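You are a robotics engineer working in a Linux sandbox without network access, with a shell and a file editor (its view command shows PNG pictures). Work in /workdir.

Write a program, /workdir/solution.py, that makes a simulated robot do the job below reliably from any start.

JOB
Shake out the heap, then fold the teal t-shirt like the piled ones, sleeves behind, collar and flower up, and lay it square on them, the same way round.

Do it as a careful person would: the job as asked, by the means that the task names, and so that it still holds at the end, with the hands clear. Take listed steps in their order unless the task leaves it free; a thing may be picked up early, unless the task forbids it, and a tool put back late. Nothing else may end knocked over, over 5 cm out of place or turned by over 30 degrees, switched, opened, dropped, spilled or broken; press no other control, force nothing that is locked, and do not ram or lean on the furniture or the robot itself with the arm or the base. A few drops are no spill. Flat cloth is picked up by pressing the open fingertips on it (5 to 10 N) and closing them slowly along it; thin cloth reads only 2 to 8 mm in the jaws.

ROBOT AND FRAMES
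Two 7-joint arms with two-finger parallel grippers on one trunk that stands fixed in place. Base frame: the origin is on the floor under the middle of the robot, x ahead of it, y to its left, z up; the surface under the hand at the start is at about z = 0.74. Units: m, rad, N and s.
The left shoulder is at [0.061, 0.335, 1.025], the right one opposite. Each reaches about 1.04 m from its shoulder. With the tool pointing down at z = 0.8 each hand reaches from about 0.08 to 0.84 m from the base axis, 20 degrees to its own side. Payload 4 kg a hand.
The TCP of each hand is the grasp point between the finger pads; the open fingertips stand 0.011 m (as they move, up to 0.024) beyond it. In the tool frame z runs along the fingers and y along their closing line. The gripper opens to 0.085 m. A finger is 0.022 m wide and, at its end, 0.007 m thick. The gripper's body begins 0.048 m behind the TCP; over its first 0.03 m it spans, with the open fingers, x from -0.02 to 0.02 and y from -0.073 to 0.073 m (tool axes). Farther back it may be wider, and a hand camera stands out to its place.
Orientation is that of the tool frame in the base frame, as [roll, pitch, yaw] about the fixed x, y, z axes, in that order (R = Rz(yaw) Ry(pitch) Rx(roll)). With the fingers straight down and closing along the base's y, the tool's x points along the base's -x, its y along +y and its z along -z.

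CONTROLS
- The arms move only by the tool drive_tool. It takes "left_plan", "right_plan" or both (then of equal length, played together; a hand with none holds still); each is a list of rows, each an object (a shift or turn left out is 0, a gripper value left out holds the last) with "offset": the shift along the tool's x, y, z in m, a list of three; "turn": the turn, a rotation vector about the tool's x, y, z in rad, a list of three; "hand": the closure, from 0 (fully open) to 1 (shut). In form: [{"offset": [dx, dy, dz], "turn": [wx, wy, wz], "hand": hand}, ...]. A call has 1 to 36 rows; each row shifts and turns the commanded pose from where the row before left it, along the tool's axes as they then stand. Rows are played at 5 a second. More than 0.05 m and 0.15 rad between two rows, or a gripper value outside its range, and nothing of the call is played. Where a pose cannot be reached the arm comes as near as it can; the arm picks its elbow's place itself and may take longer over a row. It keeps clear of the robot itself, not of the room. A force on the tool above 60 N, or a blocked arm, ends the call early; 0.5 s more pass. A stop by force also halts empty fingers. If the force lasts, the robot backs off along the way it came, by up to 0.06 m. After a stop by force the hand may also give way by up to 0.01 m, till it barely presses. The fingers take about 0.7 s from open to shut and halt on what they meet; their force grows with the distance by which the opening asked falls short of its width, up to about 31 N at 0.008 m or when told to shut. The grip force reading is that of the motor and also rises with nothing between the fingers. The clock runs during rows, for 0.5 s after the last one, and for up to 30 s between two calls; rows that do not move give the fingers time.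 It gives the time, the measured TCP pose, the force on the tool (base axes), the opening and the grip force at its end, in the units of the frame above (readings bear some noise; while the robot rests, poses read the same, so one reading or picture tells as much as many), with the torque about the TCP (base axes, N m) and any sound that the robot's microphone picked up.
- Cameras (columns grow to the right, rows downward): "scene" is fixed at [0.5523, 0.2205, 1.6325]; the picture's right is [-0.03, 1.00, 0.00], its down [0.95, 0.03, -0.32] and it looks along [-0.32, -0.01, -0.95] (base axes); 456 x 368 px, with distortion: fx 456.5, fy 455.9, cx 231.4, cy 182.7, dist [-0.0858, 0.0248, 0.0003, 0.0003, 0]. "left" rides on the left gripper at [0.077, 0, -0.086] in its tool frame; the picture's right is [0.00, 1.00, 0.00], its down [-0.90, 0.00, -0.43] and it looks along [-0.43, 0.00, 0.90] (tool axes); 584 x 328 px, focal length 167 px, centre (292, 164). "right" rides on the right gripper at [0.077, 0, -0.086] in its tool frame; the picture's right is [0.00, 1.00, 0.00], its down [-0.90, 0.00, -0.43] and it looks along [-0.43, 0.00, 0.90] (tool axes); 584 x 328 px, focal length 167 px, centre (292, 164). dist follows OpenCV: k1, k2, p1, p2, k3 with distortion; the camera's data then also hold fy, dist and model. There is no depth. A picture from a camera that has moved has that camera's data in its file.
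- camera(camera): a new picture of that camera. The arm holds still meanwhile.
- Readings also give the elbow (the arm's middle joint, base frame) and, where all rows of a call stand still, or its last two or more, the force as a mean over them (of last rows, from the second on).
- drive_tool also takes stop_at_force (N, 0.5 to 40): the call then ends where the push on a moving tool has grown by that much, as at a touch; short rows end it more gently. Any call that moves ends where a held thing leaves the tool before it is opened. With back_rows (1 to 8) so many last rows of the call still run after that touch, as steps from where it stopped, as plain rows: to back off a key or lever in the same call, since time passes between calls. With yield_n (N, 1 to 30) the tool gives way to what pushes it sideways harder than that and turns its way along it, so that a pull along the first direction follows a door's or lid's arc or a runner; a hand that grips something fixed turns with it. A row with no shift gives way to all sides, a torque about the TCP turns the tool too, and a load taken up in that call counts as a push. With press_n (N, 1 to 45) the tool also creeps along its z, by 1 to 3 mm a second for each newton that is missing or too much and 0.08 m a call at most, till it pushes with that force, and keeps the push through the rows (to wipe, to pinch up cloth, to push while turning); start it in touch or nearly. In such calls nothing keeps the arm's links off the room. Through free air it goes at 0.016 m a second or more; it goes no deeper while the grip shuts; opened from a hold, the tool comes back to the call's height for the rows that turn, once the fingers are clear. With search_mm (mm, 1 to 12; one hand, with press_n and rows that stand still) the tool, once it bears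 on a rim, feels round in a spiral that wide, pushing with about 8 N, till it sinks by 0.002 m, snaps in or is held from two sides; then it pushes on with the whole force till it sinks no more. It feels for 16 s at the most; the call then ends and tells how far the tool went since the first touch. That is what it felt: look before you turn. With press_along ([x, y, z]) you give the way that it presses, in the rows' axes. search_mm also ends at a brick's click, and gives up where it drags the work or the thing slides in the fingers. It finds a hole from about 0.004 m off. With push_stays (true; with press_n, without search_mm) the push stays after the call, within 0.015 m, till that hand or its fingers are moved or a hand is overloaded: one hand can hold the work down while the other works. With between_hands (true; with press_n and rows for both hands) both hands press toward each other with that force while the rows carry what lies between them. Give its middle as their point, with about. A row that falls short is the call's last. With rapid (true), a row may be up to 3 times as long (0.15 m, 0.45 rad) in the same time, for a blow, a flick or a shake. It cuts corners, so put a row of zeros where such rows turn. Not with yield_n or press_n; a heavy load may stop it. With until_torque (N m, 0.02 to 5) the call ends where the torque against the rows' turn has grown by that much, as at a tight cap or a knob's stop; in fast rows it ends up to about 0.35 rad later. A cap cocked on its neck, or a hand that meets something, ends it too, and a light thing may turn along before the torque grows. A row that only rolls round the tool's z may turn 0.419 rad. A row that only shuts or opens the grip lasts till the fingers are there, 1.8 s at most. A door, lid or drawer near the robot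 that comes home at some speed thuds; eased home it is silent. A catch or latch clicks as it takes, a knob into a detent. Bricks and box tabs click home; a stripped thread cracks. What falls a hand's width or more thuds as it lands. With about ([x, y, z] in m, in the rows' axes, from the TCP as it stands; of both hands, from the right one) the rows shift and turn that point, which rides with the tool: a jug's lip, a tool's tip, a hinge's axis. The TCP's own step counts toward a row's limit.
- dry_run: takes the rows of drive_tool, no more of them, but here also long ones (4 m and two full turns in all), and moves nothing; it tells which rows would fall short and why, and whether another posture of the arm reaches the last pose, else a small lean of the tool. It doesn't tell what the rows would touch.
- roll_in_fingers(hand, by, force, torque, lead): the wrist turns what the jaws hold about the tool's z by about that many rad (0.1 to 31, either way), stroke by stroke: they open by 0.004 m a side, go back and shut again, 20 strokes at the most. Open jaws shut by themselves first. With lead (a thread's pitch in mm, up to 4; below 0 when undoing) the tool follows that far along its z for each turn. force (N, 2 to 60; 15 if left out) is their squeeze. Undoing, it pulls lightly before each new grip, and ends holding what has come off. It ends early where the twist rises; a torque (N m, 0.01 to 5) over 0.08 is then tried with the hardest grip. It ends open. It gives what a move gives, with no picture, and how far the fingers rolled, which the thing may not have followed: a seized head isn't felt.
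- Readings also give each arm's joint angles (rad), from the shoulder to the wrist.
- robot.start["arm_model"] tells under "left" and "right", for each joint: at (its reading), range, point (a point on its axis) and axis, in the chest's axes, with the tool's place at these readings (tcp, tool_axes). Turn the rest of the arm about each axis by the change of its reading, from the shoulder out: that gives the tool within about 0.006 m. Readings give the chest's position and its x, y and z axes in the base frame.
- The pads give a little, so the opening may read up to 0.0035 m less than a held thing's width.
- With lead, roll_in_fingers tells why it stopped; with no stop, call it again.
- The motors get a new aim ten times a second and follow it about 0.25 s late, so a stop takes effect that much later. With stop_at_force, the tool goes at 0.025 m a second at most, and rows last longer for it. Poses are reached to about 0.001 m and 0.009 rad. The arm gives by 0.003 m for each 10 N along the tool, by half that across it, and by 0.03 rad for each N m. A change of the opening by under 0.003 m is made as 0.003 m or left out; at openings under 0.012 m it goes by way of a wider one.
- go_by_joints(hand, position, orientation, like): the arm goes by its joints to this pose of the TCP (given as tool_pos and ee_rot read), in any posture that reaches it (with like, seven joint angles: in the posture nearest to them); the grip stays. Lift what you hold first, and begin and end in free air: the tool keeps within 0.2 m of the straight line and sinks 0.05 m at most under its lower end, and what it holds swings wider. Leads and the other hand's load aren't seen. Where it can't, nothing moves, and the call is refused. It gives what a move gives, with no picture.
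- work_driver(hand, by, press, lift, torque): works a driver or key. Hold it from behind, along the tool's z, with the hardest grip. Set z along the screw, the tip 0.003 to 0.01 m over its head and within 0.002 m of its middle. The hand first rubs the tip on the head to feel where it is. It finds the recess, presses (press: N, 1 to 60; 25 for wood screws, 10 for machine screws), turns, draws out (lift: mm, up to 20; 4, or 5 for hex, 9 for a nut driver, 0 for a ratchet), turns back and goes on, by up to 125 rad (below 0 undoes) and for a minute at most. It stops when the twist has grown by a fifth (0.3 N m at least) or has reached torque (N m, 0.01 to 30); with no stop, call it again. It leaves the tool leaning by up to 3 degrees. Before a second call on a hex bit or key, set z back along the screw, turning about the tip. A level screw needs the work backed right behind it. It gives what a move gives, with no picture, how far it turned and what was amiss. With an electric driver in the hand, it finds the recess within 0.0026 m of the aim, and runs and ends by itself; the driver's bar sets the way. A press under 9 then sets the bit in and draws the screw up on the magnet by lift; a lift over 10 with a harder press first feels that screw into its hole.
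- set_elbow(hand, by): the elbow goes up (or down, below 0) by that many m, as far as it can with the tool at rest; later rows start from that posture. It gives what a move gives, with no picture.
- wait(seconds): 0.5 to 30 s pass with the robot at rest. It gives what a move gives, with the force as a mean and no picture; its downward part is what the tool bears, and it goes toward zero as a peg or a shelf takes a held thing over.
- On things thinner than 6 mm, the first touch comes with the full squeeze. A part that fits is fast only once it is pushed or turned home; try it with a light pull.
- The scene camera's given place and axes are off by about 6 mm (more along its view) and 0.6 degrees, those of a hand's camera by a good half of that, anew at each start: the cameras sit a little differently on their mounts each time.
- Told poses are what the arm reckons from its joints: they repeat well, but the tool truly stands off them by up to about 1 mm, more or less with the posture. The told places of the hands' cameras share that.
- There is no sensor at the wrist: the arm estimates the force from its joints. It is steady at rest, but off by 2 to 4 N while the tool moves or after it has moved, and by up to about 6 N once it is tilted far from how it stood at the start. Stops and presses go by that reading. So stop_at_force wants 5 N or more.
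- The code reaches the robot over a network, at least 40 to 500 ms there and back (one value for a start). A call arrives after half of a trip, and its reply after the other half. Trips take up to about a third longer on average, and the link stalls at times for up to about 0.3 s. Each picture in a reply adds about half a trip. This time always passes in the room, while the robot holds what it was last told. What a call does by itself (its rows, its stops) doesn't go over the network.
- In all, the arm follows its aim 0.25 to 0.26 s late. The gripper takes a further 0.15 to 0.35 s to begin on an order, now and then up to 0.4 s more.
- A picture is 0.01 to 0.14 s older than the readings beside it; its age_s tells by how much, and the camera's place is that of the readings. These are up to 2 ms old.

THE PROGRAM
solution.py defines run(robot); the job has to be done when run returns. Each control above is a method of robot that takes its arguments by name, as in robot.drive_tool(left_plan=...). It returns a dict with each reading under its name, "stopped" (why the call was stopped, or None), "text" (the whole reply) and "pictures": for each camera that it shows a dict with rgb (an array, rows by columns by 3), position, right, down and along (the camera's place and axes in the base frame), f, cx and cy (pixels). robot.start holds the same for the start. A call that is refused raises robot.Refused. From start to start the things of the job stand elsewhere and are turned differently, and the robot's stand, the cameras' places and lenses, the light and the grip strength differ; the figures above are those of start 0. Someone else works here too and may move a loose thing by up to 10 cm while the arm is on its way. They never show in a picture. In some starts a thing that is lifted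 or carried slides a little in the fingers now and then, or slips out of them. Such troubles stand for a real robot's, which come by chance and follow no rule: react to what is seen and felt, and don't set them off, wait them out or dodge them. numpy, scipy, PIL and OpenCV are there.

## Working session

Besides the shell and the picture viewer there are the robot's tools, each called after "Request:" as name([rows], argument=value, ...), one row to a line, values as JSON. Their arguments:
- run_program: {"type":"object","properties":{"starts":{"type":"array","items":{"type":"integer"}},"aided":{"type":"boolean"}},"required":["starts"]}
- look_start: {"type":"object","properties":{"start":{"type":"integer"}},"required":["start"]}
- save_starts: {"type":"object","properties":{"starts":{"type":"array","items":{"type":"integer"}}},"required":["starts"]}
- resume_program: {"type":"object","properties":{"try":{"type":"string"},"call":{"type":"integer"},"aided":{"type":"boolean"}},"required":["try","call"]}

Start 0 reads:
time_s: 0.0
left_tool_pos: [0.4039, 0.4798, 1.1146]
left_ee_rot: [-3.141, 0.0, -3.142]
left_force: [0.0, 0.0, 0.0]
left_ft_torque: [0.0, 0.0, 0.0]
left_gripper_width: 0.0852
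left_gripper_force: 0.1
left_joint angles: [0.119, 0.154, 0.644, 1.497, -0.093, 1.522, -2.616]
left_elbow: [0.1283, 0.3289, 1.4398]
right_tool_pos: [0.3707, 0.0637, 1.0239]
right_ee_rot: [3.14, -0.002, 3.139]
right_force: [0.0, 0.0, 0.0]
right_ft_torque: [0.0, 0.0, 0.0]
right_gripper_width: 0.0852
right_gripper_force: 0.1
right_joint angles: [0.909, 0.478, 0.017, 1.3, -0.01, 1.363, 2.248]
right_elbow: [0.183, -0.18, 1.398]
chest position: [-0.0, 0.0, 1.0246]
chest axes: [[1.0, -0.0002, 0.0], [0.0002, 1.0, 0.0], [0.0, 0.0, 1.0]]
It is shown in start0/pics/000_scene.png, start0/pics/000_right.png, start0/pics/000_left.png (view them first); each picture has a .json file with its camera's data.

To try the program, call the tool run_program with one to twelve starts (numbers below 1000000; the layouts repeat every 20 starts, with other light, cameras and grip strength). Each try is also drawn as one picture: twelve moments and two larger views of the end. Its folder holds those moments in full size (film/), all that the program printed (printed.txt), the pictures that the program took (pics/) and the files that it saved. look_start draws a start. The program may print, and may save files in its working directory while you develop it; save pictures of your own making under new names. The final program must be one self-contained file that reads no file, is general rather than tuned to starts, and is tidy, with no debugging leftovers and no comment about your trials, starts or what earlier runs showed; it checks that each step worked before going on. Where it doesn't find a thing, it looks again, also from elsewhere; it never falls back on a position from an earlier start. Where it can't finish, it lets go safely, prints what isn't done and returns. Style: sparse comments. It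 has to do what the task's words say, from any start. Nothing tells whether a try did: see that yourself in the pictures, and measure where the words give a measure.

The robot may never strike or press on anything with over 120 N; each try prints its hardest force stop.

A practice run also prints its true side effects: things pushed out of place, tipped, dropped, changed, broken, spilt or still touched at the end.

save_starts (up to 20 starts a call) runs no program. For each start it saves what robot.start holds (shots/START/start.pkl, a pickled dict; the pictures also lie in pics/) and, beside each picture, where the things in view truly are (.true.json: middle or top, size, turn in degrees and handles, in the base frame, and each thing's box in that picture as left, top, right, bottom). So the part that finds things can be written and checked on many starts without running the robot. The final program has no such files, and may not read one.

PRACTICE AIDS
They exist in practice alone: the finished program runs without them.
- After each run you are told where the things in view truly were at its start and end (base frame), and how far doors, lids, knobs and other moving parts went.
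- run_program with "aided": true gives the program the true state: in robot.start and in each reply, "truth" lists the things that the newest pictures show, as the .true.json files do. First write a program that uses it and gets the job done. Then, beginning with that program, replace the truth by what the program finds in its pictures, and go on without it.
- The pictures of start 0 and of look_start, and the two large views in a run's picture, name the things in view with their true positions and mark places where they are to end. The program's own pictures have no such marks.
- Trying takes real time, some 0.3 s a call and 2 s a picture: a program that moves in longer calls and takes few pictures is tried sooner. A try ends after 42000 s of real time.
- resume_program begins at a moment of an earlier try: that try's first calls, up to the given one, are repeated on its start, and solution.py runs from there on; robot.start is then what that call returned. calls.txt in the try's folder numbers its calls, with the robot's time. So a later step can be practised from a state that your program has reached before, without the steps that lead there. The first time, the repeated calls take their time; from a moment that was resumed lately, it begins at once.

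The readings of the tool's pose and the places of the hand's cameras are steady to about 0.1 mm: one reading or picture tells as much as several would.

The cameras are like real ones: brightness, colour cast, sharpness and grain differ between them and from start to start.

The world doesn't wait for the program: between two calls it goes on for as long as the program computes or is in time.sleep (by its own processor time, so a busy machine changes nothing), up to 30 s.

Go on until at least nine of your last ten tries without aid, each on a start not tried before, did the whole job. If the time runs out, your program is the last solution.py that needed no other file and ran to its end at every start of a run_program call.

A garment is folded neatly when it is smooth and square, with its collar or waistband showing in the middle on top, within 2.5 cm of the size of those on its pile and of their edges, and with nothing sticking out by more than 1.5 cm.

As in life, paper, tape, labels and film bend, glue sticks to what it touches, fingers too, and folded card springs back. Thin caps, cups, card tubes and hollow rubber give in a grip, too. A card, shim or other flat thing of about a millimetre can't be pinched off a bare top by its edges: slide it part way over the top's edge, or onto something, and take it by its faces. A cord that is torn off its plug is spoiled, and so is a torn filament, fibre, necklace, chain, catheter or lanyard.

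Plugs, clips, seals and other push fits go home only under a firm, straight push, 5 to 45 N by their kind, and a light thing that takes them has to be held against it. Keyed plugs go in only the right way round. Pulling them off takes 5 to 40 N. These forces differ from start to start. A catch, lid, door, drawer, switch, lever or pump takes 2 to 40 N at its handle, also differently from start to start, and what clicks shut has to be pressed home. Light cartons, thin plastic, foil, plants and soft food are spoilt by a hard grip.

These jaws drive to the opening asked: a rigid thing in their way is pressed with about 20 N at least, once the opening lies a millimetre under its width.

```bash
cd /workdir; ls -laR . | head -50; cat start0/pics/*.json; nproc; free -g; python3 -c "import sys, numpy, scipy, cv2; print(sys.version, numpy.__version__, scipy.__version__, cv2.__version__)"; pip list 2>/dev/null
```

```text
.:
total 16
drwxr-xr-x  4 agent agent 4096 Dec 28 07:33 .
drwxr-xr-x 22 root  root  4096 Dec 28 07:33 ..
drwxr-xr-x  2 agent agent 4096 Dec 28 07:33 pics
drwxr-xr-x  3 agent agent 4096 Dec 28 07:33 start0

./pics:
total 8
drwxr-xr-x 2 agent agent 4096 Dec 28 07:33 .
drwxr-xr-x 4 agent agent 4096 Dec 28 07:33 ..

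./start0:
total 12
drwxr-xr-x 3 agent agent 4096 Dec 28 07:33 .
drwxr-xr-x 4 agent agent 4096 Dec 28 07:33 ..
drwxr-xr-x 2 agent agent 4096 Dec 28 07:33 pics

./start0/pics:
total 812
drwxr-xr-x 2 agent agent   4096 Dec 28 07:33 .
drwxr-xr-x 3 agent agent   4096 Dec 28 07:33 ..
-rw-r--r-- 1 agent agent    195 Jan  1  1970 000_left.json
-rw-r--r-- 1 agent agent 279825 Jan  1  1970 000_left.png
-rw-r--r-- 1 agent agent    194 Jan  1  1970 000_right.json
-rw-r--r-- 1 agent agent 258015 Jan  1  1970 000_right.png
-rw-r--r-- 1 agent agent    275 Jan  1  1970 000_scene.json
-rw-r--r-- 1 agent agent 269104 Jan  1  1970 000_scene.png
{"position": [0.327, 0.4805, 1.2013], "right": [-0.0005, 1.0, 0.0015], "down": [0.9017, -0.0003, 0.4323], "along": [0.4323, 0.0016, -0.9017], "f": 167.1, "cx": 292.0, "cy": 164.0, "age_s": 0.048}{"position": [0.2935, 0.0632, 1.1098], "right": [0.0007, 1.0, 0.0031], "down": [0.9022, -0.002, 0.4312], "along": [0.4312, 0.0025, -0.9022], "f": 167.1, "cx": 292.0, "cy": 164.0, "age_s": 0.034}{"position": [0.5523, 0.2205, 1.6325], "right": [-0.0303, 0.9995, 0.0], "down": [0.9486, 0.0287, -0.3152], "along": [-0.3151, -0.0095, -0.949], "f": 456.5, "cx": 231.4, "cy": 182.7, "fy": 455.9, "dist": [-0.0858, 0.0248, 0.0003, 0.0003, 0], "model": "radial", "age_s": 0.031}2
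               total        used        free      shared  buff/cache   available
Mem:               3           0           3           0           0           3
Swap:              0           0           0
3.13.15 (main, Aug  5 2026, 12:25:43) [GCC 15.3.0] 2.3.5 1.16.1 4.12.0
```

View /workdir/start0/pics/000_scene.png

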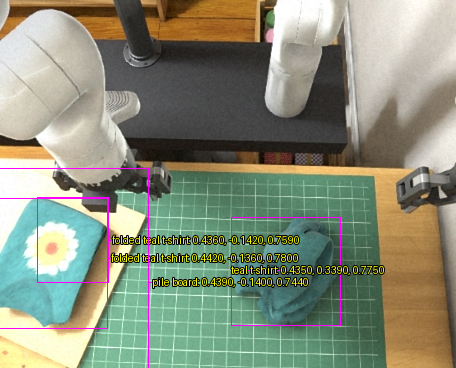

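View /workdir/start0/pics/000_right.png

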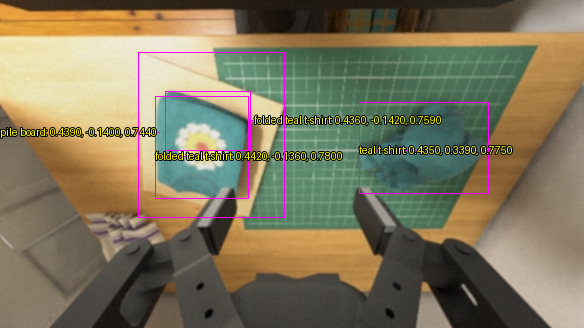

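View /workdir/start0/pics/000_left.png

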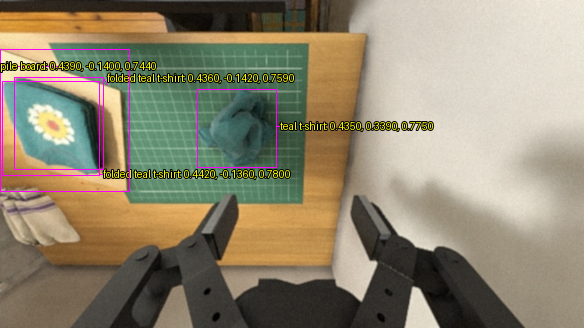

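Request:
save_starts(starts=[0,1,2,3,4,5,6,7,8,9,10,11,12,13,14,15,16,17,18,19])

```text
shots/0: start.pkl, pics/000_scene.true.json, pics/000_right.true.json, pics/000_left.true.json
shots/1: start.pkl, pics/000_scene.true.json, pics/000_right.true.json, pics/000_left.true.json
shots/2: start.pkl, pics/000_scene.true.json, pics/000_right.true.json, pics/000_left.true.json
shots/3: start.pkl, pics/000_scene.true.json, pics/000_right.true.json, pics/000_left.true.json
shots/4: start.pkl, pics/000_scene.true.json, pics/000_right.true.json, pics/000_left.true.json
shots/5: start.pkl, pics/000_scene.true.json, pics/000_right.true.json, pics/000_left.true.json
shots/6: start.pkl, pics/000_scene.true.json, pics/000_right.true.json, pics/000_left.true.json
shots/7: start.pkl, pics/000_scene.true.json, pics/000_right.true.json, pics/000_left.true.json
shots/8: start.pkl, pics/000_scene.true.json, pics/000_right.true.json, pics/000_left.true.json
shots/9: start.pkl, pics/000_scene.true.json, pics/000_right.true.json, pics/000_left.true.json
shots/10: start.pkl, pics/000_scene.true.json, pics/000_right.true.json, pics/000_left.true.json
shots/11: start.pkl, pics/000_scene.true.json, pics/000_right.true.json, pics/000_left.true.json
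shots/12: start.pkl, pics/000_scene.true.json, pics/000_right.true.json, pics/000_left.true.json
shots/13: start.pkl, pics/000_scene.true.json, pics/000_right.true.json, pics/000_left.true.json
shots/14: start.pkl, pics/000_scene.true.json, pics/000_right.true.json, pics/000_left.true.json
shots/15: start.pkl, pics/000_scene.true.json, pics/000_right.true.json, pics/000_left.true.json
shots/16: start.pkl, pics/000_scene.true.json, pics/000_right.true.json, pics/000_left.true.json
shots/17: start.pkl, pics/000_scene.true.json, pics/000_right.true.json, pics/000_left.true.json
shots/18: start.pkl, pics/000_scene.true.json, pics/000_right.true.json, pics/000_left.true.json
shots/19: start.pkl, pics/000_scene.true.json, pics/000_right.true.json, pics/000_left.true.json
```

Request:
look_start(start=1)

```text
time_s: 0.0
left_tool_pos: [0.3334, 0.4939, 1.0668]
left_ee_rot: [3.141, 0.002, -3.141]
left_force: [0.0, 0.0, 0.0]
left_ft_torque: [0.0, 0.0, 0.0]
left_gripper_width: 0.0852
left_gripper_force: 0.1
left_joint angles: [-0.353, 0.023, 0.199, 1.77, -0.005, 1.347, -2.588]
left_elbow: [0.0679, 0.3393, 1.445]
right_tool_pos: [0.3736, 0.0431, 1.0714]
right_ee_rot: [-3.142, 0.0, 3.142]
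right_force: [0.0, 0.0, 0.0]
right_ft_torque: [0.0, 0.0, 0.0]
right_gripper_width: 0.0852
right_gripper_force: 0.1
right_joint angles: [0.876, 0.426, 0.01, 1.23, -0.005, 1.485, 2.276]
right_elbow: [0.176, -0.2001, 1.4079]
chest position: [-0.0, 0.0, 1.0248]
chest axes: [[1.0, -0.0002, 0.0], [0.0002, 1.0, 0.0], [0.0, 0.0, 1.0]]
pictures: runs/002_start1/pics/000_scene.png, runs/002_start1/pics/000_right.png, runs/002_start1/pics/000_left.png
```

```bash
cd /workdir; cat shots/0/pics/000_scene.true.json; echo; cat shots/0/pics/000_left.true.json; echo; python3 -c "
import pickle
s=pickle.load(open('shots/0/start.pkl','rb'))
for k,v in s.items():
    if k=='pictures':
        for c,p in v.items(): print(c,{a:(b.shape if hasattr(b,'shape') else b) for a,b in p.items()})
    else: print(k,repr(v))
"
python3 - <<'E'
import cv2, numpy as np
ims=[cv2.imread(f'/workdir/shots/{i}/pics/000_scene.png') for i in range(20)]
print([i.shape for i in ims])
rows=[np.hstack(ims[r*4:r*4+4]) for r in range(5)]
cv2.imwrite('/tmp/scenes.png',np.vstack(rows))
for c in ['left','right']:
    ims=[cv2.imread(f'/workdir/shots/{i}/pics/000_{c}.png') for i in range(20)]
    rows=[np.hstack(ims[r*4:r*4+4]) for r in range(5)]
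    cv2.imwrite(f'/tmp/{c}.png',np.vstack(rows))
E
```

```text
{"time_s": 0.0, "things": [{"name": "teal t-shirt", "centre": [0.435, 0.339, 0.775], "corners": [[0.541, 0.31, 0.742], [0.436, 0.432, 0.747], [0.331, 0.348, 0.747], [0.441, 0.219, 0.751]], "top_z": 0.857, "own_corners": [[0.442, 0.383, 0.741], [0.462, 0.333, 0.742], [0.445, 0.223, 0.741], [0.377, 0.379, 0.741]], "lies_open": 0.18, "neck": [0.434, 0.309, 0.797], "box": [231, 217, 340, 325]}, {"name": "folded teal t-shirt", "centre": [0.442, -0.136, 0.78], "size": [0.189, 0.229, 0.021], "yaw": -109.0, "tilt": 0, "foot_top_z": [0.77, 0.791], "box": [-3, 198, 107, 328]}, {"name": "folded teal t-shirt", "centre": [0.436, -0.142, 0.759], "size": [0.189, 0.229, 0.021], "yaw": -111.0, "tilt": 0, "foot_top_z": [0.747, 0.771], "box": [37, 197, 108, 282]}, {"name": "pile board", "centre": [0.439, -0.14, 0.744], "size": [0.28, 0.32, 0.009], "yaw": -110.0, "tilt": 0, "foot_top_z": [0.74, 0.749], "box": [-3, 168, 148, 372]}]}
{"time_s": 0.0, "things": [{"name": "teal t-shirt", "centre": [0.435, 0.339, 0.775], "corners": [[0.541, 0.31, 0.742], [0.436, 0.432, 0.747], [0.331, 0.348, 0.747], [0.441, 0.219, 0.751]], "top_z": 0.857, "own_corners": [[0.442, 0.383, 0.741], [0.462, 0.333, 0.742], [0.445, 0.223, 0.741], [0.377, 0.379, 0.741]], "lies_open": 0.18, "neck": [0.434, 0.309, 0.797], "box": [197, 89, 276, 167]}, {"name": "folded teal t-shirt", "centre": [0.442, -0.136, 0.78], "size": [0.189, 0.229, 0.021], "yaw": -109.0, "tilt": 0, "foot_top_z": [0.77, 0.791], "box": [2, 81, 99, 175]}, {"name": "folded teal t-shirt", "centre": [0.436, -0.142, 0.759], "size": [0.189, 0.229, 0.021], "yaw": -111.0, "tilt": 0, "foot_top_z": [0.747, 0.771], "box": [14, 77, 103, 169]}, {"name": "pile board", "centre": [0.439, -0.14, 0.744], "size":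 [0.28, 0.32, 0.009], "yaw": -110.0, "tilt": 0, "foot_top_z": [0.74, 0.749], "box": [0, 49, 129, 191]}]}
stopped None
text 'time_s: 0.0\nleft_tool_pos: [0.4039, 0.4798, 1.1146]\nleft_ee_rot: [-3.141, 0.0, -3.142]\nleft_force: [0.0, 0.0, 0.0]\nleft_ft_torque: [0.0, 0.0, 0.0]\nleft_gripper_width: 0.0852\nleft_gripper_force: 0.1\nleft_joint angles: [0.119, 0.154, 0.644, 1.497, -0.093, 1.522, -2.616]\nleft_elbow: [0.1283, 0.3289, 1.4398]\nright_tool_pos: [0.3707, 0.0637, 1.0239]\nright_ee_rot: [3.14, -0.002, 3.139]\nright_force: [0.0, 0.0, 0.0]\nright_ft_torque: [0.0, 0.0, 0.0]\nright_gripper_width: 0.0852\nright_gripper_force: 0.1\nright_joint angles: [0.909, 0.478, 0.017, 1.3, -0.01, 1.363, 2.248]\nright_elbow: [0.183, -0.18, 1.398]\nchest position: [-0.0, 0.0, 1.0246]\nchest axes: [[1.0, -0.0002, 0.0], [0.0002, 1.0, 0.0], [0.0, 0.0, 1.0]]'
time_s 0.0
left_tool_pos [0.4039, 0.4798, 1.1146]
left_ee_rot [-3.141, 0.0, -3.142]
left_force [0.0, 0.0, 0.0]
left_ft_torque [0.0, 0.0, 0.0]
left_gripper_width 0.0852
left_gripper_force 0.1
left_joint angles [0.119, 0.154, 0.644, 1.497, -0.093, 1.522, -2.616]
left_elbow [0.1283, 0.3289, 1.4398]
right_tool_pos [0.3707, 0.0637, 1.0239]
right_ee_rot [3.14, -0.002, 3.139]
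right_force [0.0, 0.0, 0.0]
right_ft_torque [0.0, 0.0, 0.0]
right_gripper_width 0.0852
right_gripper_force 0.1
right_joint angles [0.909, 0.478, 0.017, 1.3, -0.01, 1.363, 2.248]
right_elbow [0.183, -0.18, 1.398]
chest position [-0.0, 0.0, 1.0246]
chest axes [[1.0, -0.0002, 0.0], [0.0002, 1.0, 0.0], [0.0, 0.0, 1.0]]
scene {'position': (3,), 'right': (3,), 'down': (3,), 'along': (3,), 'f': 456.5, 'cx': 231.4, 'cy': 182.7, 'fy': 455.9, 'dist': (5,), 'model': 'radial', 'age_s': 0.031, 'rgb': (368, 456, 3)}
right {'position': (3,), 'right': (3,), 'down': (3,), 'along': (3,), 'f': 167.1, 'cx': 292.0, 'cy': 164.0, 'age_s': 0.034, 'rgb': (328, 584, 3)}
left {'position': (3,), 'right': (3,), 'down': (3,), 'along': (3,), 'f': 167.1, 'cx': 292.0, 'cy': 164.0, 'age_s': 0.048, 'rgb': (328, 584, 3)}
arm_model {'left': {'at': [0.11816, 0.15341, 0.64368, 1.49679, -0.09215, 1.52175, -2.61712], 'range': [[-3.05433, 3.05433], [-2.19911, 2.19911], [-3.05433, 3.05433], [0.03491, 2.53073], [-3.05433, 3.05433], [-2.04204, 2.04204], [-3.05433, 3.05433]], 'point': [[0.06, 0.33, -0.1284], [0.0606, 0.3353, 0.0], [0.0933, 0.3379, 0.2079], [0.1284, 0.3286, 0.4152], [0.3117, 0.4273, 0.4045], [0.4034, 0.4801, 0.3993], [0.4036, 0.4799, 0.2319]], 'axis': [[0.0, 0.0, -1.0], [0.118, 0.993, 0.0], [0.1517, -0.018, 0.9883], [-0.4946, 0.8643, 0.0917], [0.8647, 0.5, -0.0488], [-0.5006, 0.8657, -0.0002], [0.0003, 0.0, -1.0]], 'slides': [False, False, False, False, False, False, False], 'tcp': [0.4036, 0.4799, 0.0898], 'tool_axes': [[-1.0, 0.0002, -0.0003], [0.0002, 1.0, 0.0], [0.0003, 0.0, -1.0]]}, 'right': {'at': [0.90949, 0.47857, 0.0171, 1.3001, -0.00977, 1.36258, 2.24798], 'range': [[-3.05433, 3.05433], [-2.19911, 2.19911], [-3.05433, 3.05433], [0.03491, 2.53073], [-3.05433, 3.05433], [-2.04204, 2.04204], [-3.05433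, 3.05433]], 'point': [[0.06, -0.33, -0.1284], [0.0642, -0.3333, 0.0], [0.1288, -0.2608, 0.1867], [0.1833, -0.1803, 0.3734], [0.3063, -0.0175, 0.3304], [0.3712, 0.0633, 0.3086], [0.3709, 0.0637, 0.1411]], 'axis': [[0.0, 0.0, 1.0], [-0.7892, 0.6142, 0.0], [-0.2828, -0.3634, -0.8877], [-0.7797, 0.6261, -0.0079], [-0.614, -0.7619, 0.2062], [-0.7784, 0.6277, 0.0017], [0.001, -0.0015, 1.0]], 'slides': [False, False, False, False, False, False, False], 'tcp': [0.3708, 0.0639, -0.0009], 'tool_axes': [[-1.0, 0.0015, 0.001], [0.0015, 1.0, 0.0015], [-0.001, 0.0015, -1.0]]}}
[(368, 456, 3), (368, 456, 3), (368, 456, 3), (368, 456, 3), (368, 456, 3), (368, 456, 3), (368, 456, 3), (368, 456, 3), (368, 456, 3), (368, 456, 3), (368, 456, 3), (368, 456, 3), (368, 456, 3), (368, 456, 3), (368, 456, 3), (368, 456, 3), (368, 456, 3), (368, 456, 3), (368, 456, 3), (368, 456, 3)]
```

View /tmp/scenes.png

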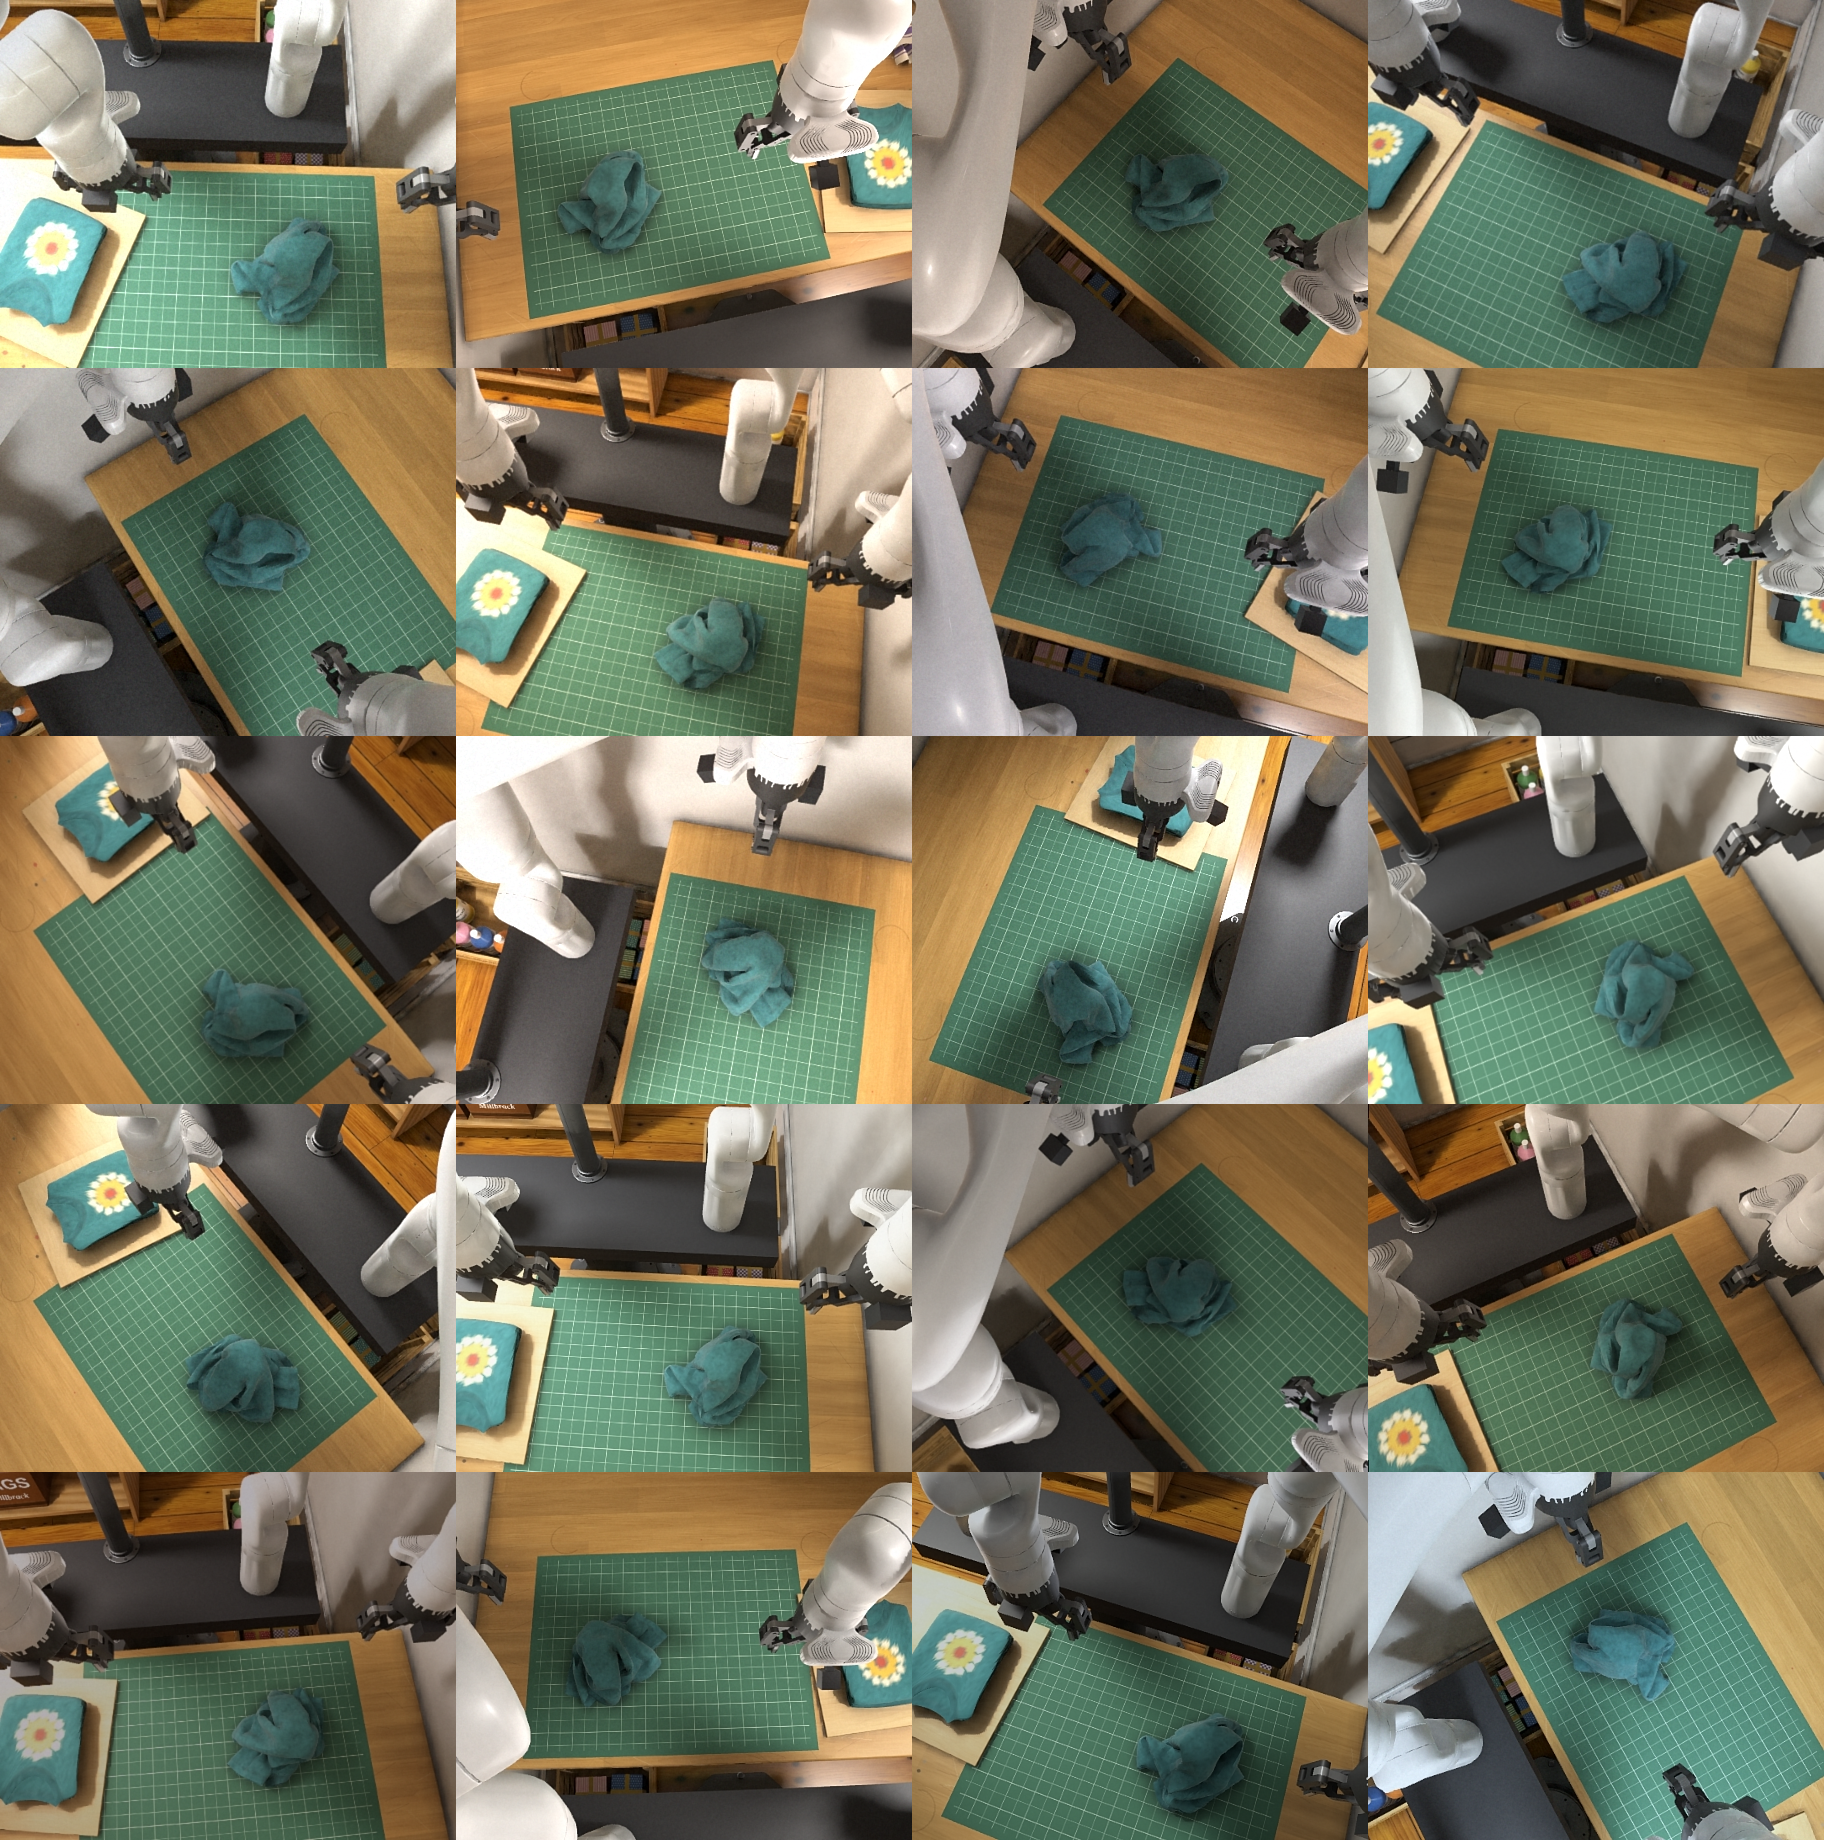

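View /tmp/right.png

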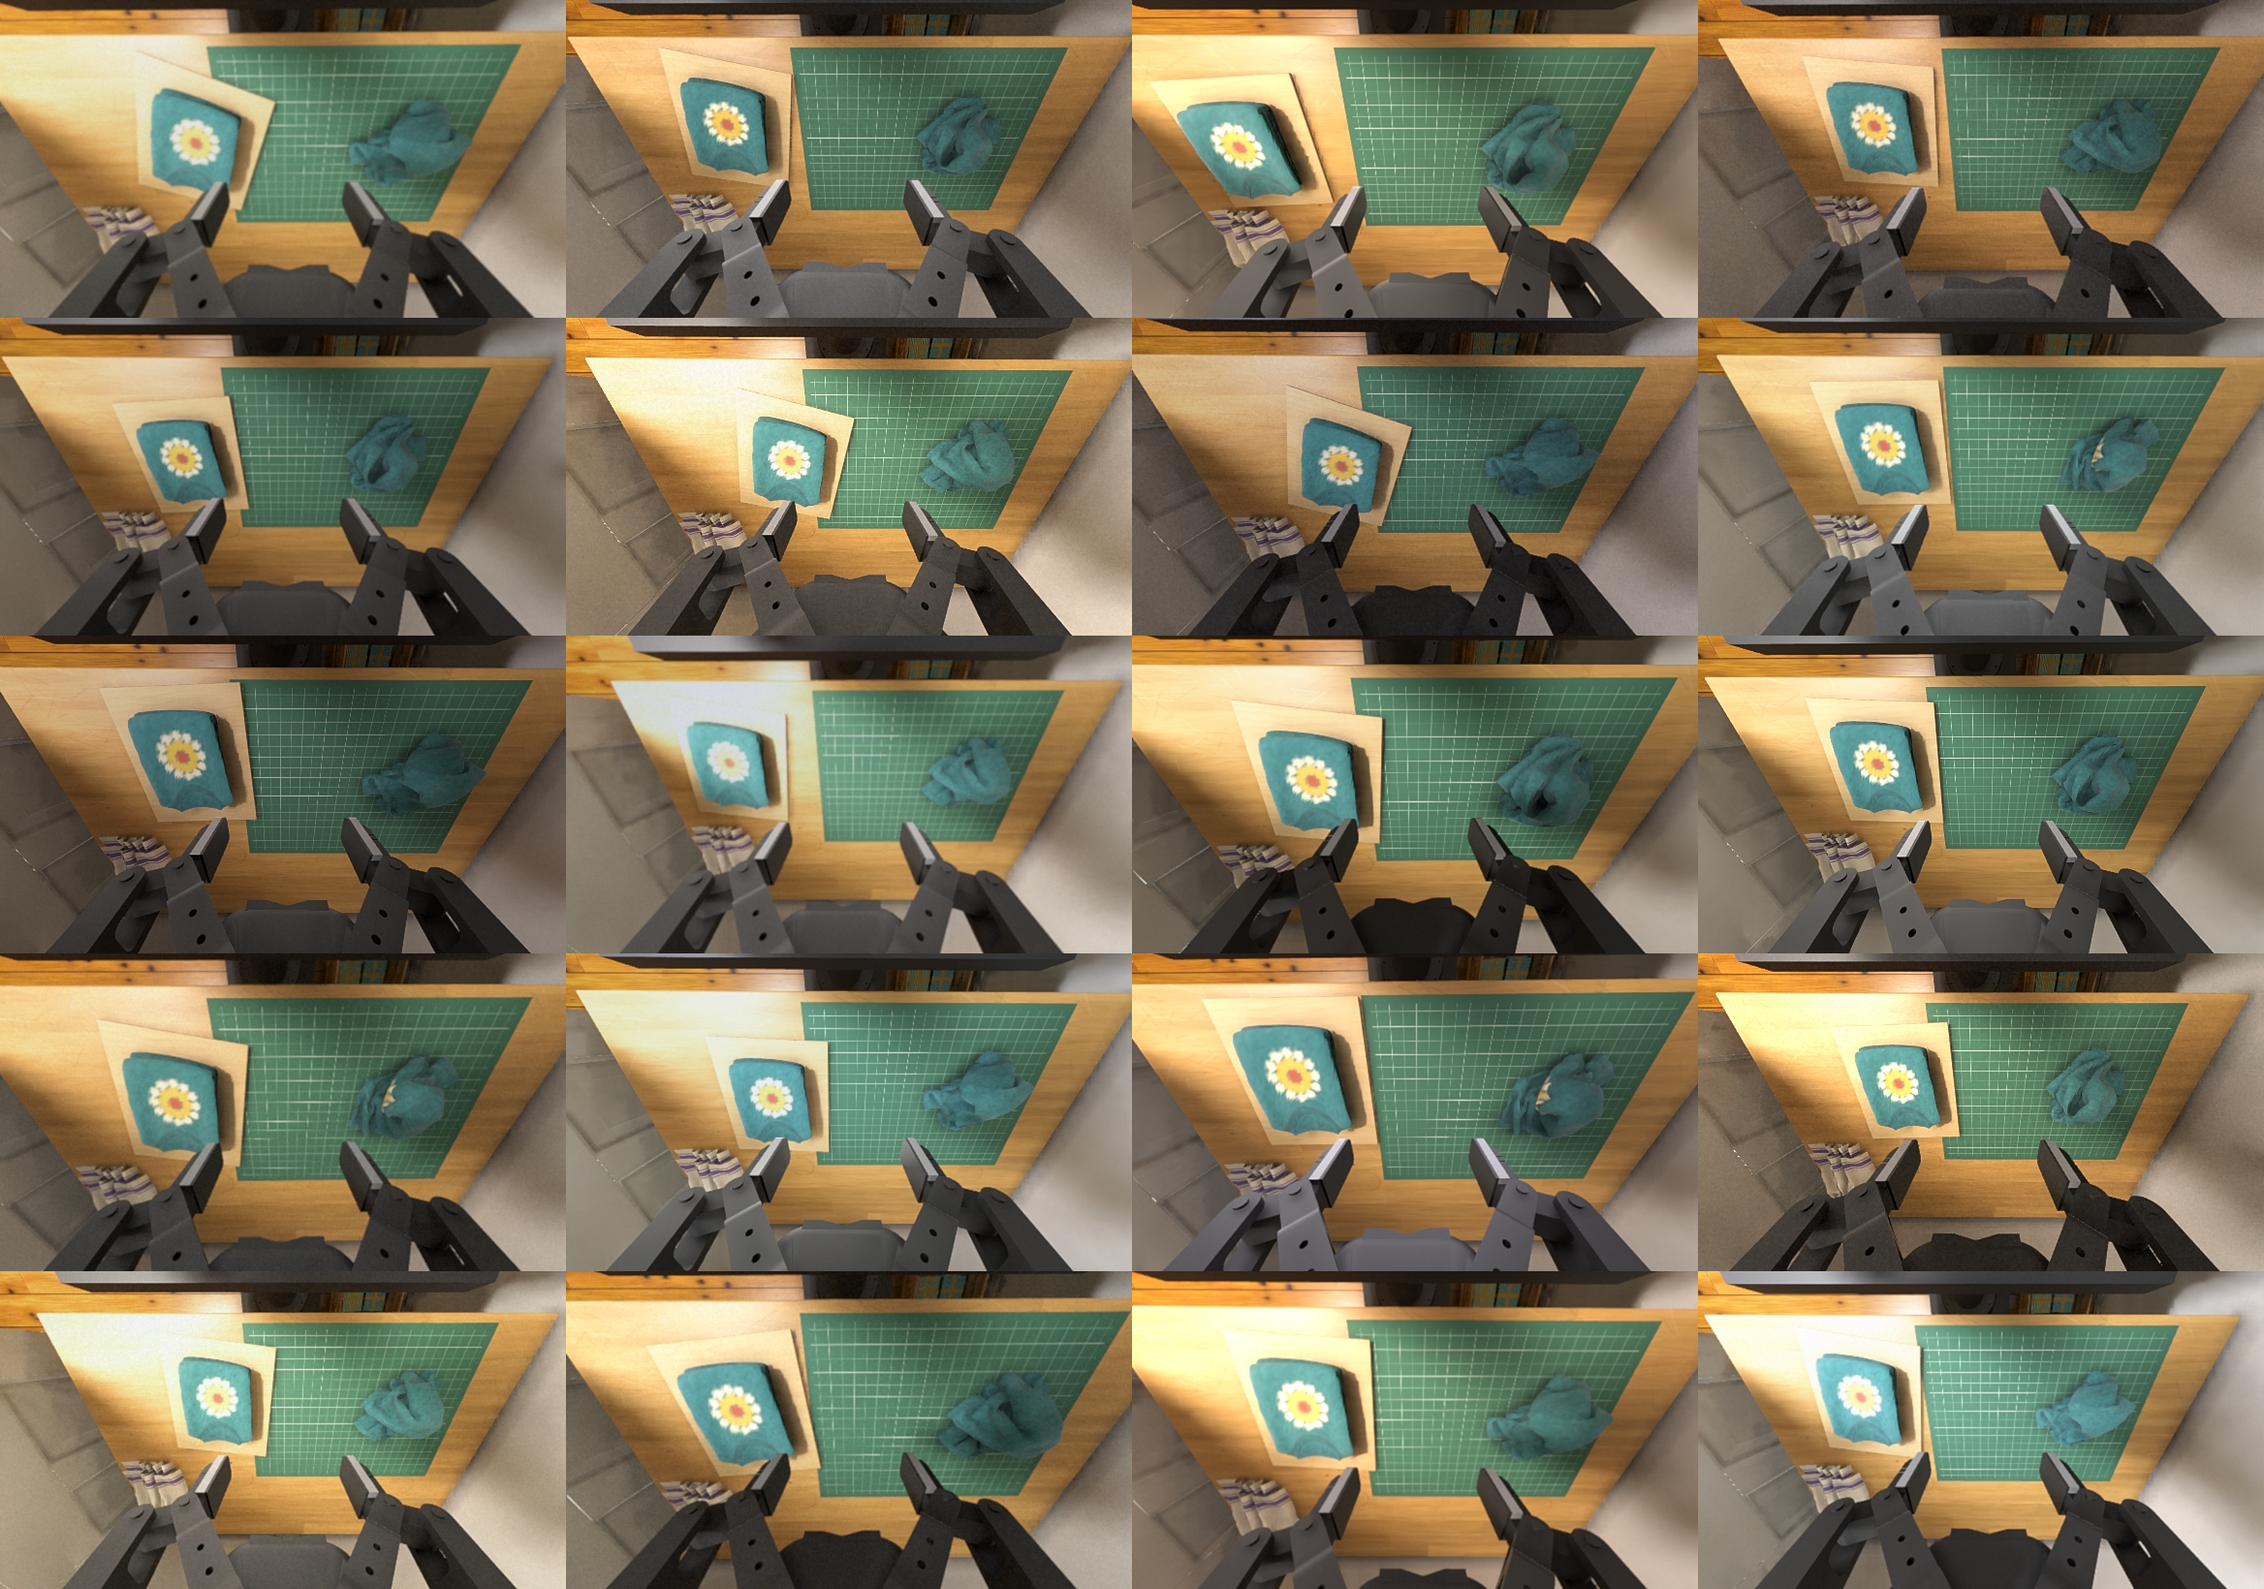

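```bash
cd /workdir; mkdir -p dev; cat > dev/common.py <<'E'
import cv2, numpy as np, json, pickle
def project(pic, P):
    P=np.asarray(P,float); d=P-np.asarray(pic['position'])
    z=d@np.asarray(pic['along']); zz=np.maximum(z,1e-3)
    x=d@np.asarray(pic['right'])/zz; y=d@np.asarray(pic['down'])/zz
    ok=z>1e-3
    if pic.get('dist') is not None:
        k1,k2,p1,p2,k3=pic['dist']; r2=x*x+y*y
        ok&=r2<1.0
        g=1+k1*r2+k2*r2**2+k3*r2**3
        x,y=x*g+2*p1*x*y+p2*(r2+2*x*x), y*g+p1*(r2+2*y*y)+2*p2*x*y
    u=pic['f']*x+pic['cx']; v=pic.get('fy',pic['f'])*y+pic['cy']
    return np.where(ok,u,-1e4),np.where(ok,v,-1e4)
def ortho(pic,z=0.74,x0=0.1,x1=1.0,y0=-0.7,y1=0.8,res=0.002):
    X,Y=np.meshgrid(np.arange(x1,x0,-res),np.arange(y1,y0,-res),indexing='ij')
    u,v=project(pic,np.dstack([X,Y,np.full_like(X,z)]))
    return cv2.remap(pic['rgb'],u.astype('f4'),v.astype('f4'),cv2.INTER_CUBIC)
def grid(im,x0=0.1,x1=1.0,y0=-0.7,y1=0.8,res=0.002):
    im=im.copy()
    for x in np.arange(np.ceil(x0*10)/10,x1,0.1):
        r=int(round((x1-x)/res)); im[r:r+1,::4]=(255,0,0); cv2.putText(im,f'{x:.1f}',(0,r),0,0.4,(255,255,0))
    for y in np.arange(np.ceil(y0*10)/10,y1,0.1):
        c=int(round((y1-y)/res)); im[::4,c:c+1]=(255,0,0); cv2.putText(im,f'{y:.1f}',(c,12),0,0.4,(255,255,0))
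    return im
def load(path):
    p=json.load(open(path.replace('.png','.json'))); p['rgb']=cv2.imread(path)[:,:,::-1].copy(); return p
def save(path,im): cv2.imwrite(path,np.ascontiguousarray(im[:,:,::-1]))
E
python3 - <<'E'
import sys; sys.path.insert(0,'/workdir/dev')
from common import *
for i in range(20):
    t=json.load(open(f'shots/{i}/pics/000_right.true.json'))['things']
    s=pickle.load(open(f'shots/{i}/start.pkl','rb'))
    h=t[0]
    print(i,h['centre'],h['top_z'],h['lies_open'],[ (x['centre'],x['yaw']) for x in t[1:]], t[1]['size'],np.round(s['pictures']['scene']['position'],2), s['pictures']['scene']['f'],s['pictures']['left']['f'])
ims=[]
for i in (0,9):
    s=pickle.load(open(f'shots/{i}/start.pkl','rb'))
    ims.append(np.vstack([grid(ortho(s['pictures'][c])) for c in ('scene','left','right')]))
save('/tmp/o.png',np.hstack(ims))
E
```

```text
0 [0.435, 0.339, 0.775] 0.857 0.18 [([0.442, -0.136, 0.78], -109.0), ([0.436, -0.142, 0.759], -111.0), ([0.439, -0.14, 0.744], -110.0)] [0.189, 0.229, 0.021] [0.55 0.22 1.63] 456.5 167.1
1 [0.435, 0.313, 0.775] 0.857 0.18 [([0.42, -0.247, 0.78], -99.0), ([0.417, -0.26, 0.759], -102.0), ([0.418, -0.252, 0.744], -101.0)] [0.189, 0.229, 0.021] [0.17 0.22 1.63] 456.5 167.1
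2 [0.435, 0.313, 0.775] 0.857 0.18 [([0.445, -0.301, 0.78], -86.0)] [0.189, 0.229, 0.021] [0.17 0.2  1.64] 456.5 167.1
3 [0.438, 0.335, 0.772] 0.851 0.2 [([0.42, -0.251, 0.78], -93.0), ([0.418, -0.263, 0.759], -96.0), ([0.418, -0.256, 0.744], -95.0)] [0.189, 0.229, 0.021] [0.58 0.34 1.63] 456.5 167.1
4 [0.435, 0.313, 0.775] 0.857 0.18 [([0.46, -0.196, 0.78], -86.0), ([0.462, -0.202, 0.759], -88.0), ([0.459, -0.201, 0.744], -87.0)] [0.189, 0.229, 0.021] [0.28 0.17 1.65] 456.5 167.1
5 [0.438, 0.335, 0.772] 0.851 0.2 [([0.461, -0.135, 0.78], -102.0), ([0.458, -0.146, 0.759], -105.0), ([0.459, -0.14, 0.744], -104.0)] [0.189, 0.229, 0.021] [0.61 0.31 1.61] 425.5 167.1
6 [0.435, 0.339, 0.775] 0.857 0.18 [([0.467, -0.148, 0.78], -107.0), ([0.463, -0.155, 0.759], -109.0), ([0.465, -0.152, 0.744], -108.0)] [0.189, 0.229, 0.021] [0.19 0.19 1.64] 456.5 167.1
7 [0.432, 0.317, 0.772] 0.851 0.2 [([0.422, -0.227, 0.78], -88.0), ([0.422, -0.235, 0.759], -91.0), ([0.421, -0.232, 0.744], -89.0)] [0.189, 0.229, 0.021] [0.19 0.19 1.67] 456.5 167.1
8 [0.435, 0.339, 0.775] 0.857 0.18 [([0.406, -0.191, 0.78], -87.0), ([0.407, -0.198, 0.759], -89.0), ([0.405, -0.196, 0.744], -88.0)] [0.189, 0.229, 0.021] [0.47 0.31 1.67] 456.5 167.1Traceback (most recent call last):
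  File "<stdin>", line 7, in <module>
IndexError: list index out of range
```

View /tmp/o.png

```text
The path /tmp/o.png does not exist. Please provide a valid path.
```

```bash
cd /workdir; python3 - <<'E'
import sys; sys.path.insert(0,'/workdir/dev')
from common import *
for i in range(20):
    t={}
    for c in ('scene','left','right'):
        for x in json.load(open(f'shots/{i}/pics/000_{c}.true.json'))['things']: t[(x['name'],x['centre'][2])]=x
    t=list(t.values())
    s=pickle.load(open(f'shots/{i}/start.pkl','rb'))
    h=t[0]
    print(i,h['centre'],[ (x['centre'],x['yaw']) for x in t[1:] if x['centre'][2]>.77],np.round(s['pictures']['scene']['position'],2), s['pictures']['scene']['f'],s['pictures']['left']['f'], s['chest position'])
ims=[]
for i in (0,9):
    s=pickle.load(open(f'shots/{i}/start.pkl','rb'))
    ims.append(np.vstack([grid(ortho(s['pictures'][c])) for c in ('scene','left','right')]))
save('/tmp/o.png',np.hstack(ims))
E
```

```text
0 [0.435, 0.339, 0.775] [([0.442, -0.136, 0.78], -109.0)] [0.55 0.22 1.63] 456.5 167.1 [-0.0, 0.0, 1.0246]
1 [0.435, 0.313, 0.775] [([0.42, -0.247, 0.78], -99.0)] [0.17 0.22 1.63] 456.5 167.1 [-0.0, 0.0, 1.0248]
2 [0.435, 0.313, 0.775] [([0.445, -0.301, 0.78], -86.0)] [0.17 0.2  1.64] 456.5 167.1 [0.0001, -0.0001, 1.0247]
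3 [0.438, 0.335, 0.772] [([0.42, -0.251, 0.78], -93.0)] [0.58 0.34 1.63] 456.5 167.1 [0.0, 0.0001, 1.0249]
4 [0.435, 0.313, 0.775] [([0.46, -0.196, 0.78], -86.0)] [0.28 0.17 1.65] 456.5 167.1 [0.0, -0.0001, 1.0247]
5 [0.438, 0.335, 0.772] [([0.461, -0.135, 0.78], -102.0)] [0.61 0.31 1.61] 425.5 167.1 [0.0, -0.0002, 1.0249]
6 [0.435, 0.339, 0.775] [([0.467, -0.148, 0.78], -107.0)] [0.19 0.19 1.64] 456.5 167.1 [-0.0001, -0.0001, 1.0248]
7 [0.432, 0.317, 0.772] [([0.422, -0.227, 0.78], -88.0)] [0.19 0.19 1.67] 456.5 167.1 [-0.0, -0.0001, 1.0249]
8 [0.435, 0.339, 0.775] [([0.406, -0.191, 0.78], -87.0)] [0.47 0.31 1.67] 456.5 167.1 [0.0001, 0.0, 1.0249]
9 [0.438, 0.335, 0.772] [] [0.36 0.17 1.69] 456.5 167.1 [-0.0, 0.0, 1.0249]
10 [0.435, 0.313, 0.775] [([0.446, -0.183, 0.78], -95.0)] [0.3  0.37 1.68] 456.5 167.1 [-0.0001, 0.0002, 1.0249]
11 [0.435, 0.313, 0.775] [([0.42, -0.208, 0.78], -91.0)] [0.59 0.17 1.62] 456.5 167.1 [-0.0, 0.0001, 1.0249]
12 [0.432, 0.317, 0.772] [([0.45, -0.174, 0.78], -98.0)] [0.48 0.34 1.68] 456.5 167.1 [0.0, -0.0, 1.0249]
13 [0.435, 0.339, 0.775] [([0.468, -0.17, 0.78], -91.0)] [0.58 0.26 1.64] 427.9 167.1 [-0.0002, 0.0, 1.0246]
14 [0.432, 0.317, 0.772] [([0.399, -0.221, 0.78], -89.0)] [0.2  0.17 1.66] 456.5 167.1 [-0.0001, 0.0001, 1.025]
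15 [0.435, 0.313, 0.775] [([0.439, -0.164, 0.78], -87.0)] [0.54 0.19 1.63] 432.6 167.1 [-0.0001, -0.0002, 1.0248]
16 [0.438, 0.335, 0.772] [([0.43, -0.159, 0.78], -96.0)] [0.58 0.22 1.64] 429.9 167.1 [0.0002, -0.0001, 1.0247]
17 [0.438, 0.335, 0.772] [([0.433, -0.221, 0.78], -83.0)] [0.16 0.19 1.66] 456.5 167.1 [-0.0001, 0.0001, 1.0249]
18 [0.435, 0.339, 0.775] [([0.422, -0.186, 0.78], -92.0)] [0.62 0.28 1.62] 456.5 167.1 [-0.0, -0.0001, 1.0246]
19 [0.435, 0.339, 0.775] [([0.418, -0.231, 0.78], -97.0)] [0.32 0.23 1.65] 456.5 167.1 [-0.0, -0.0001, 1.025]
```

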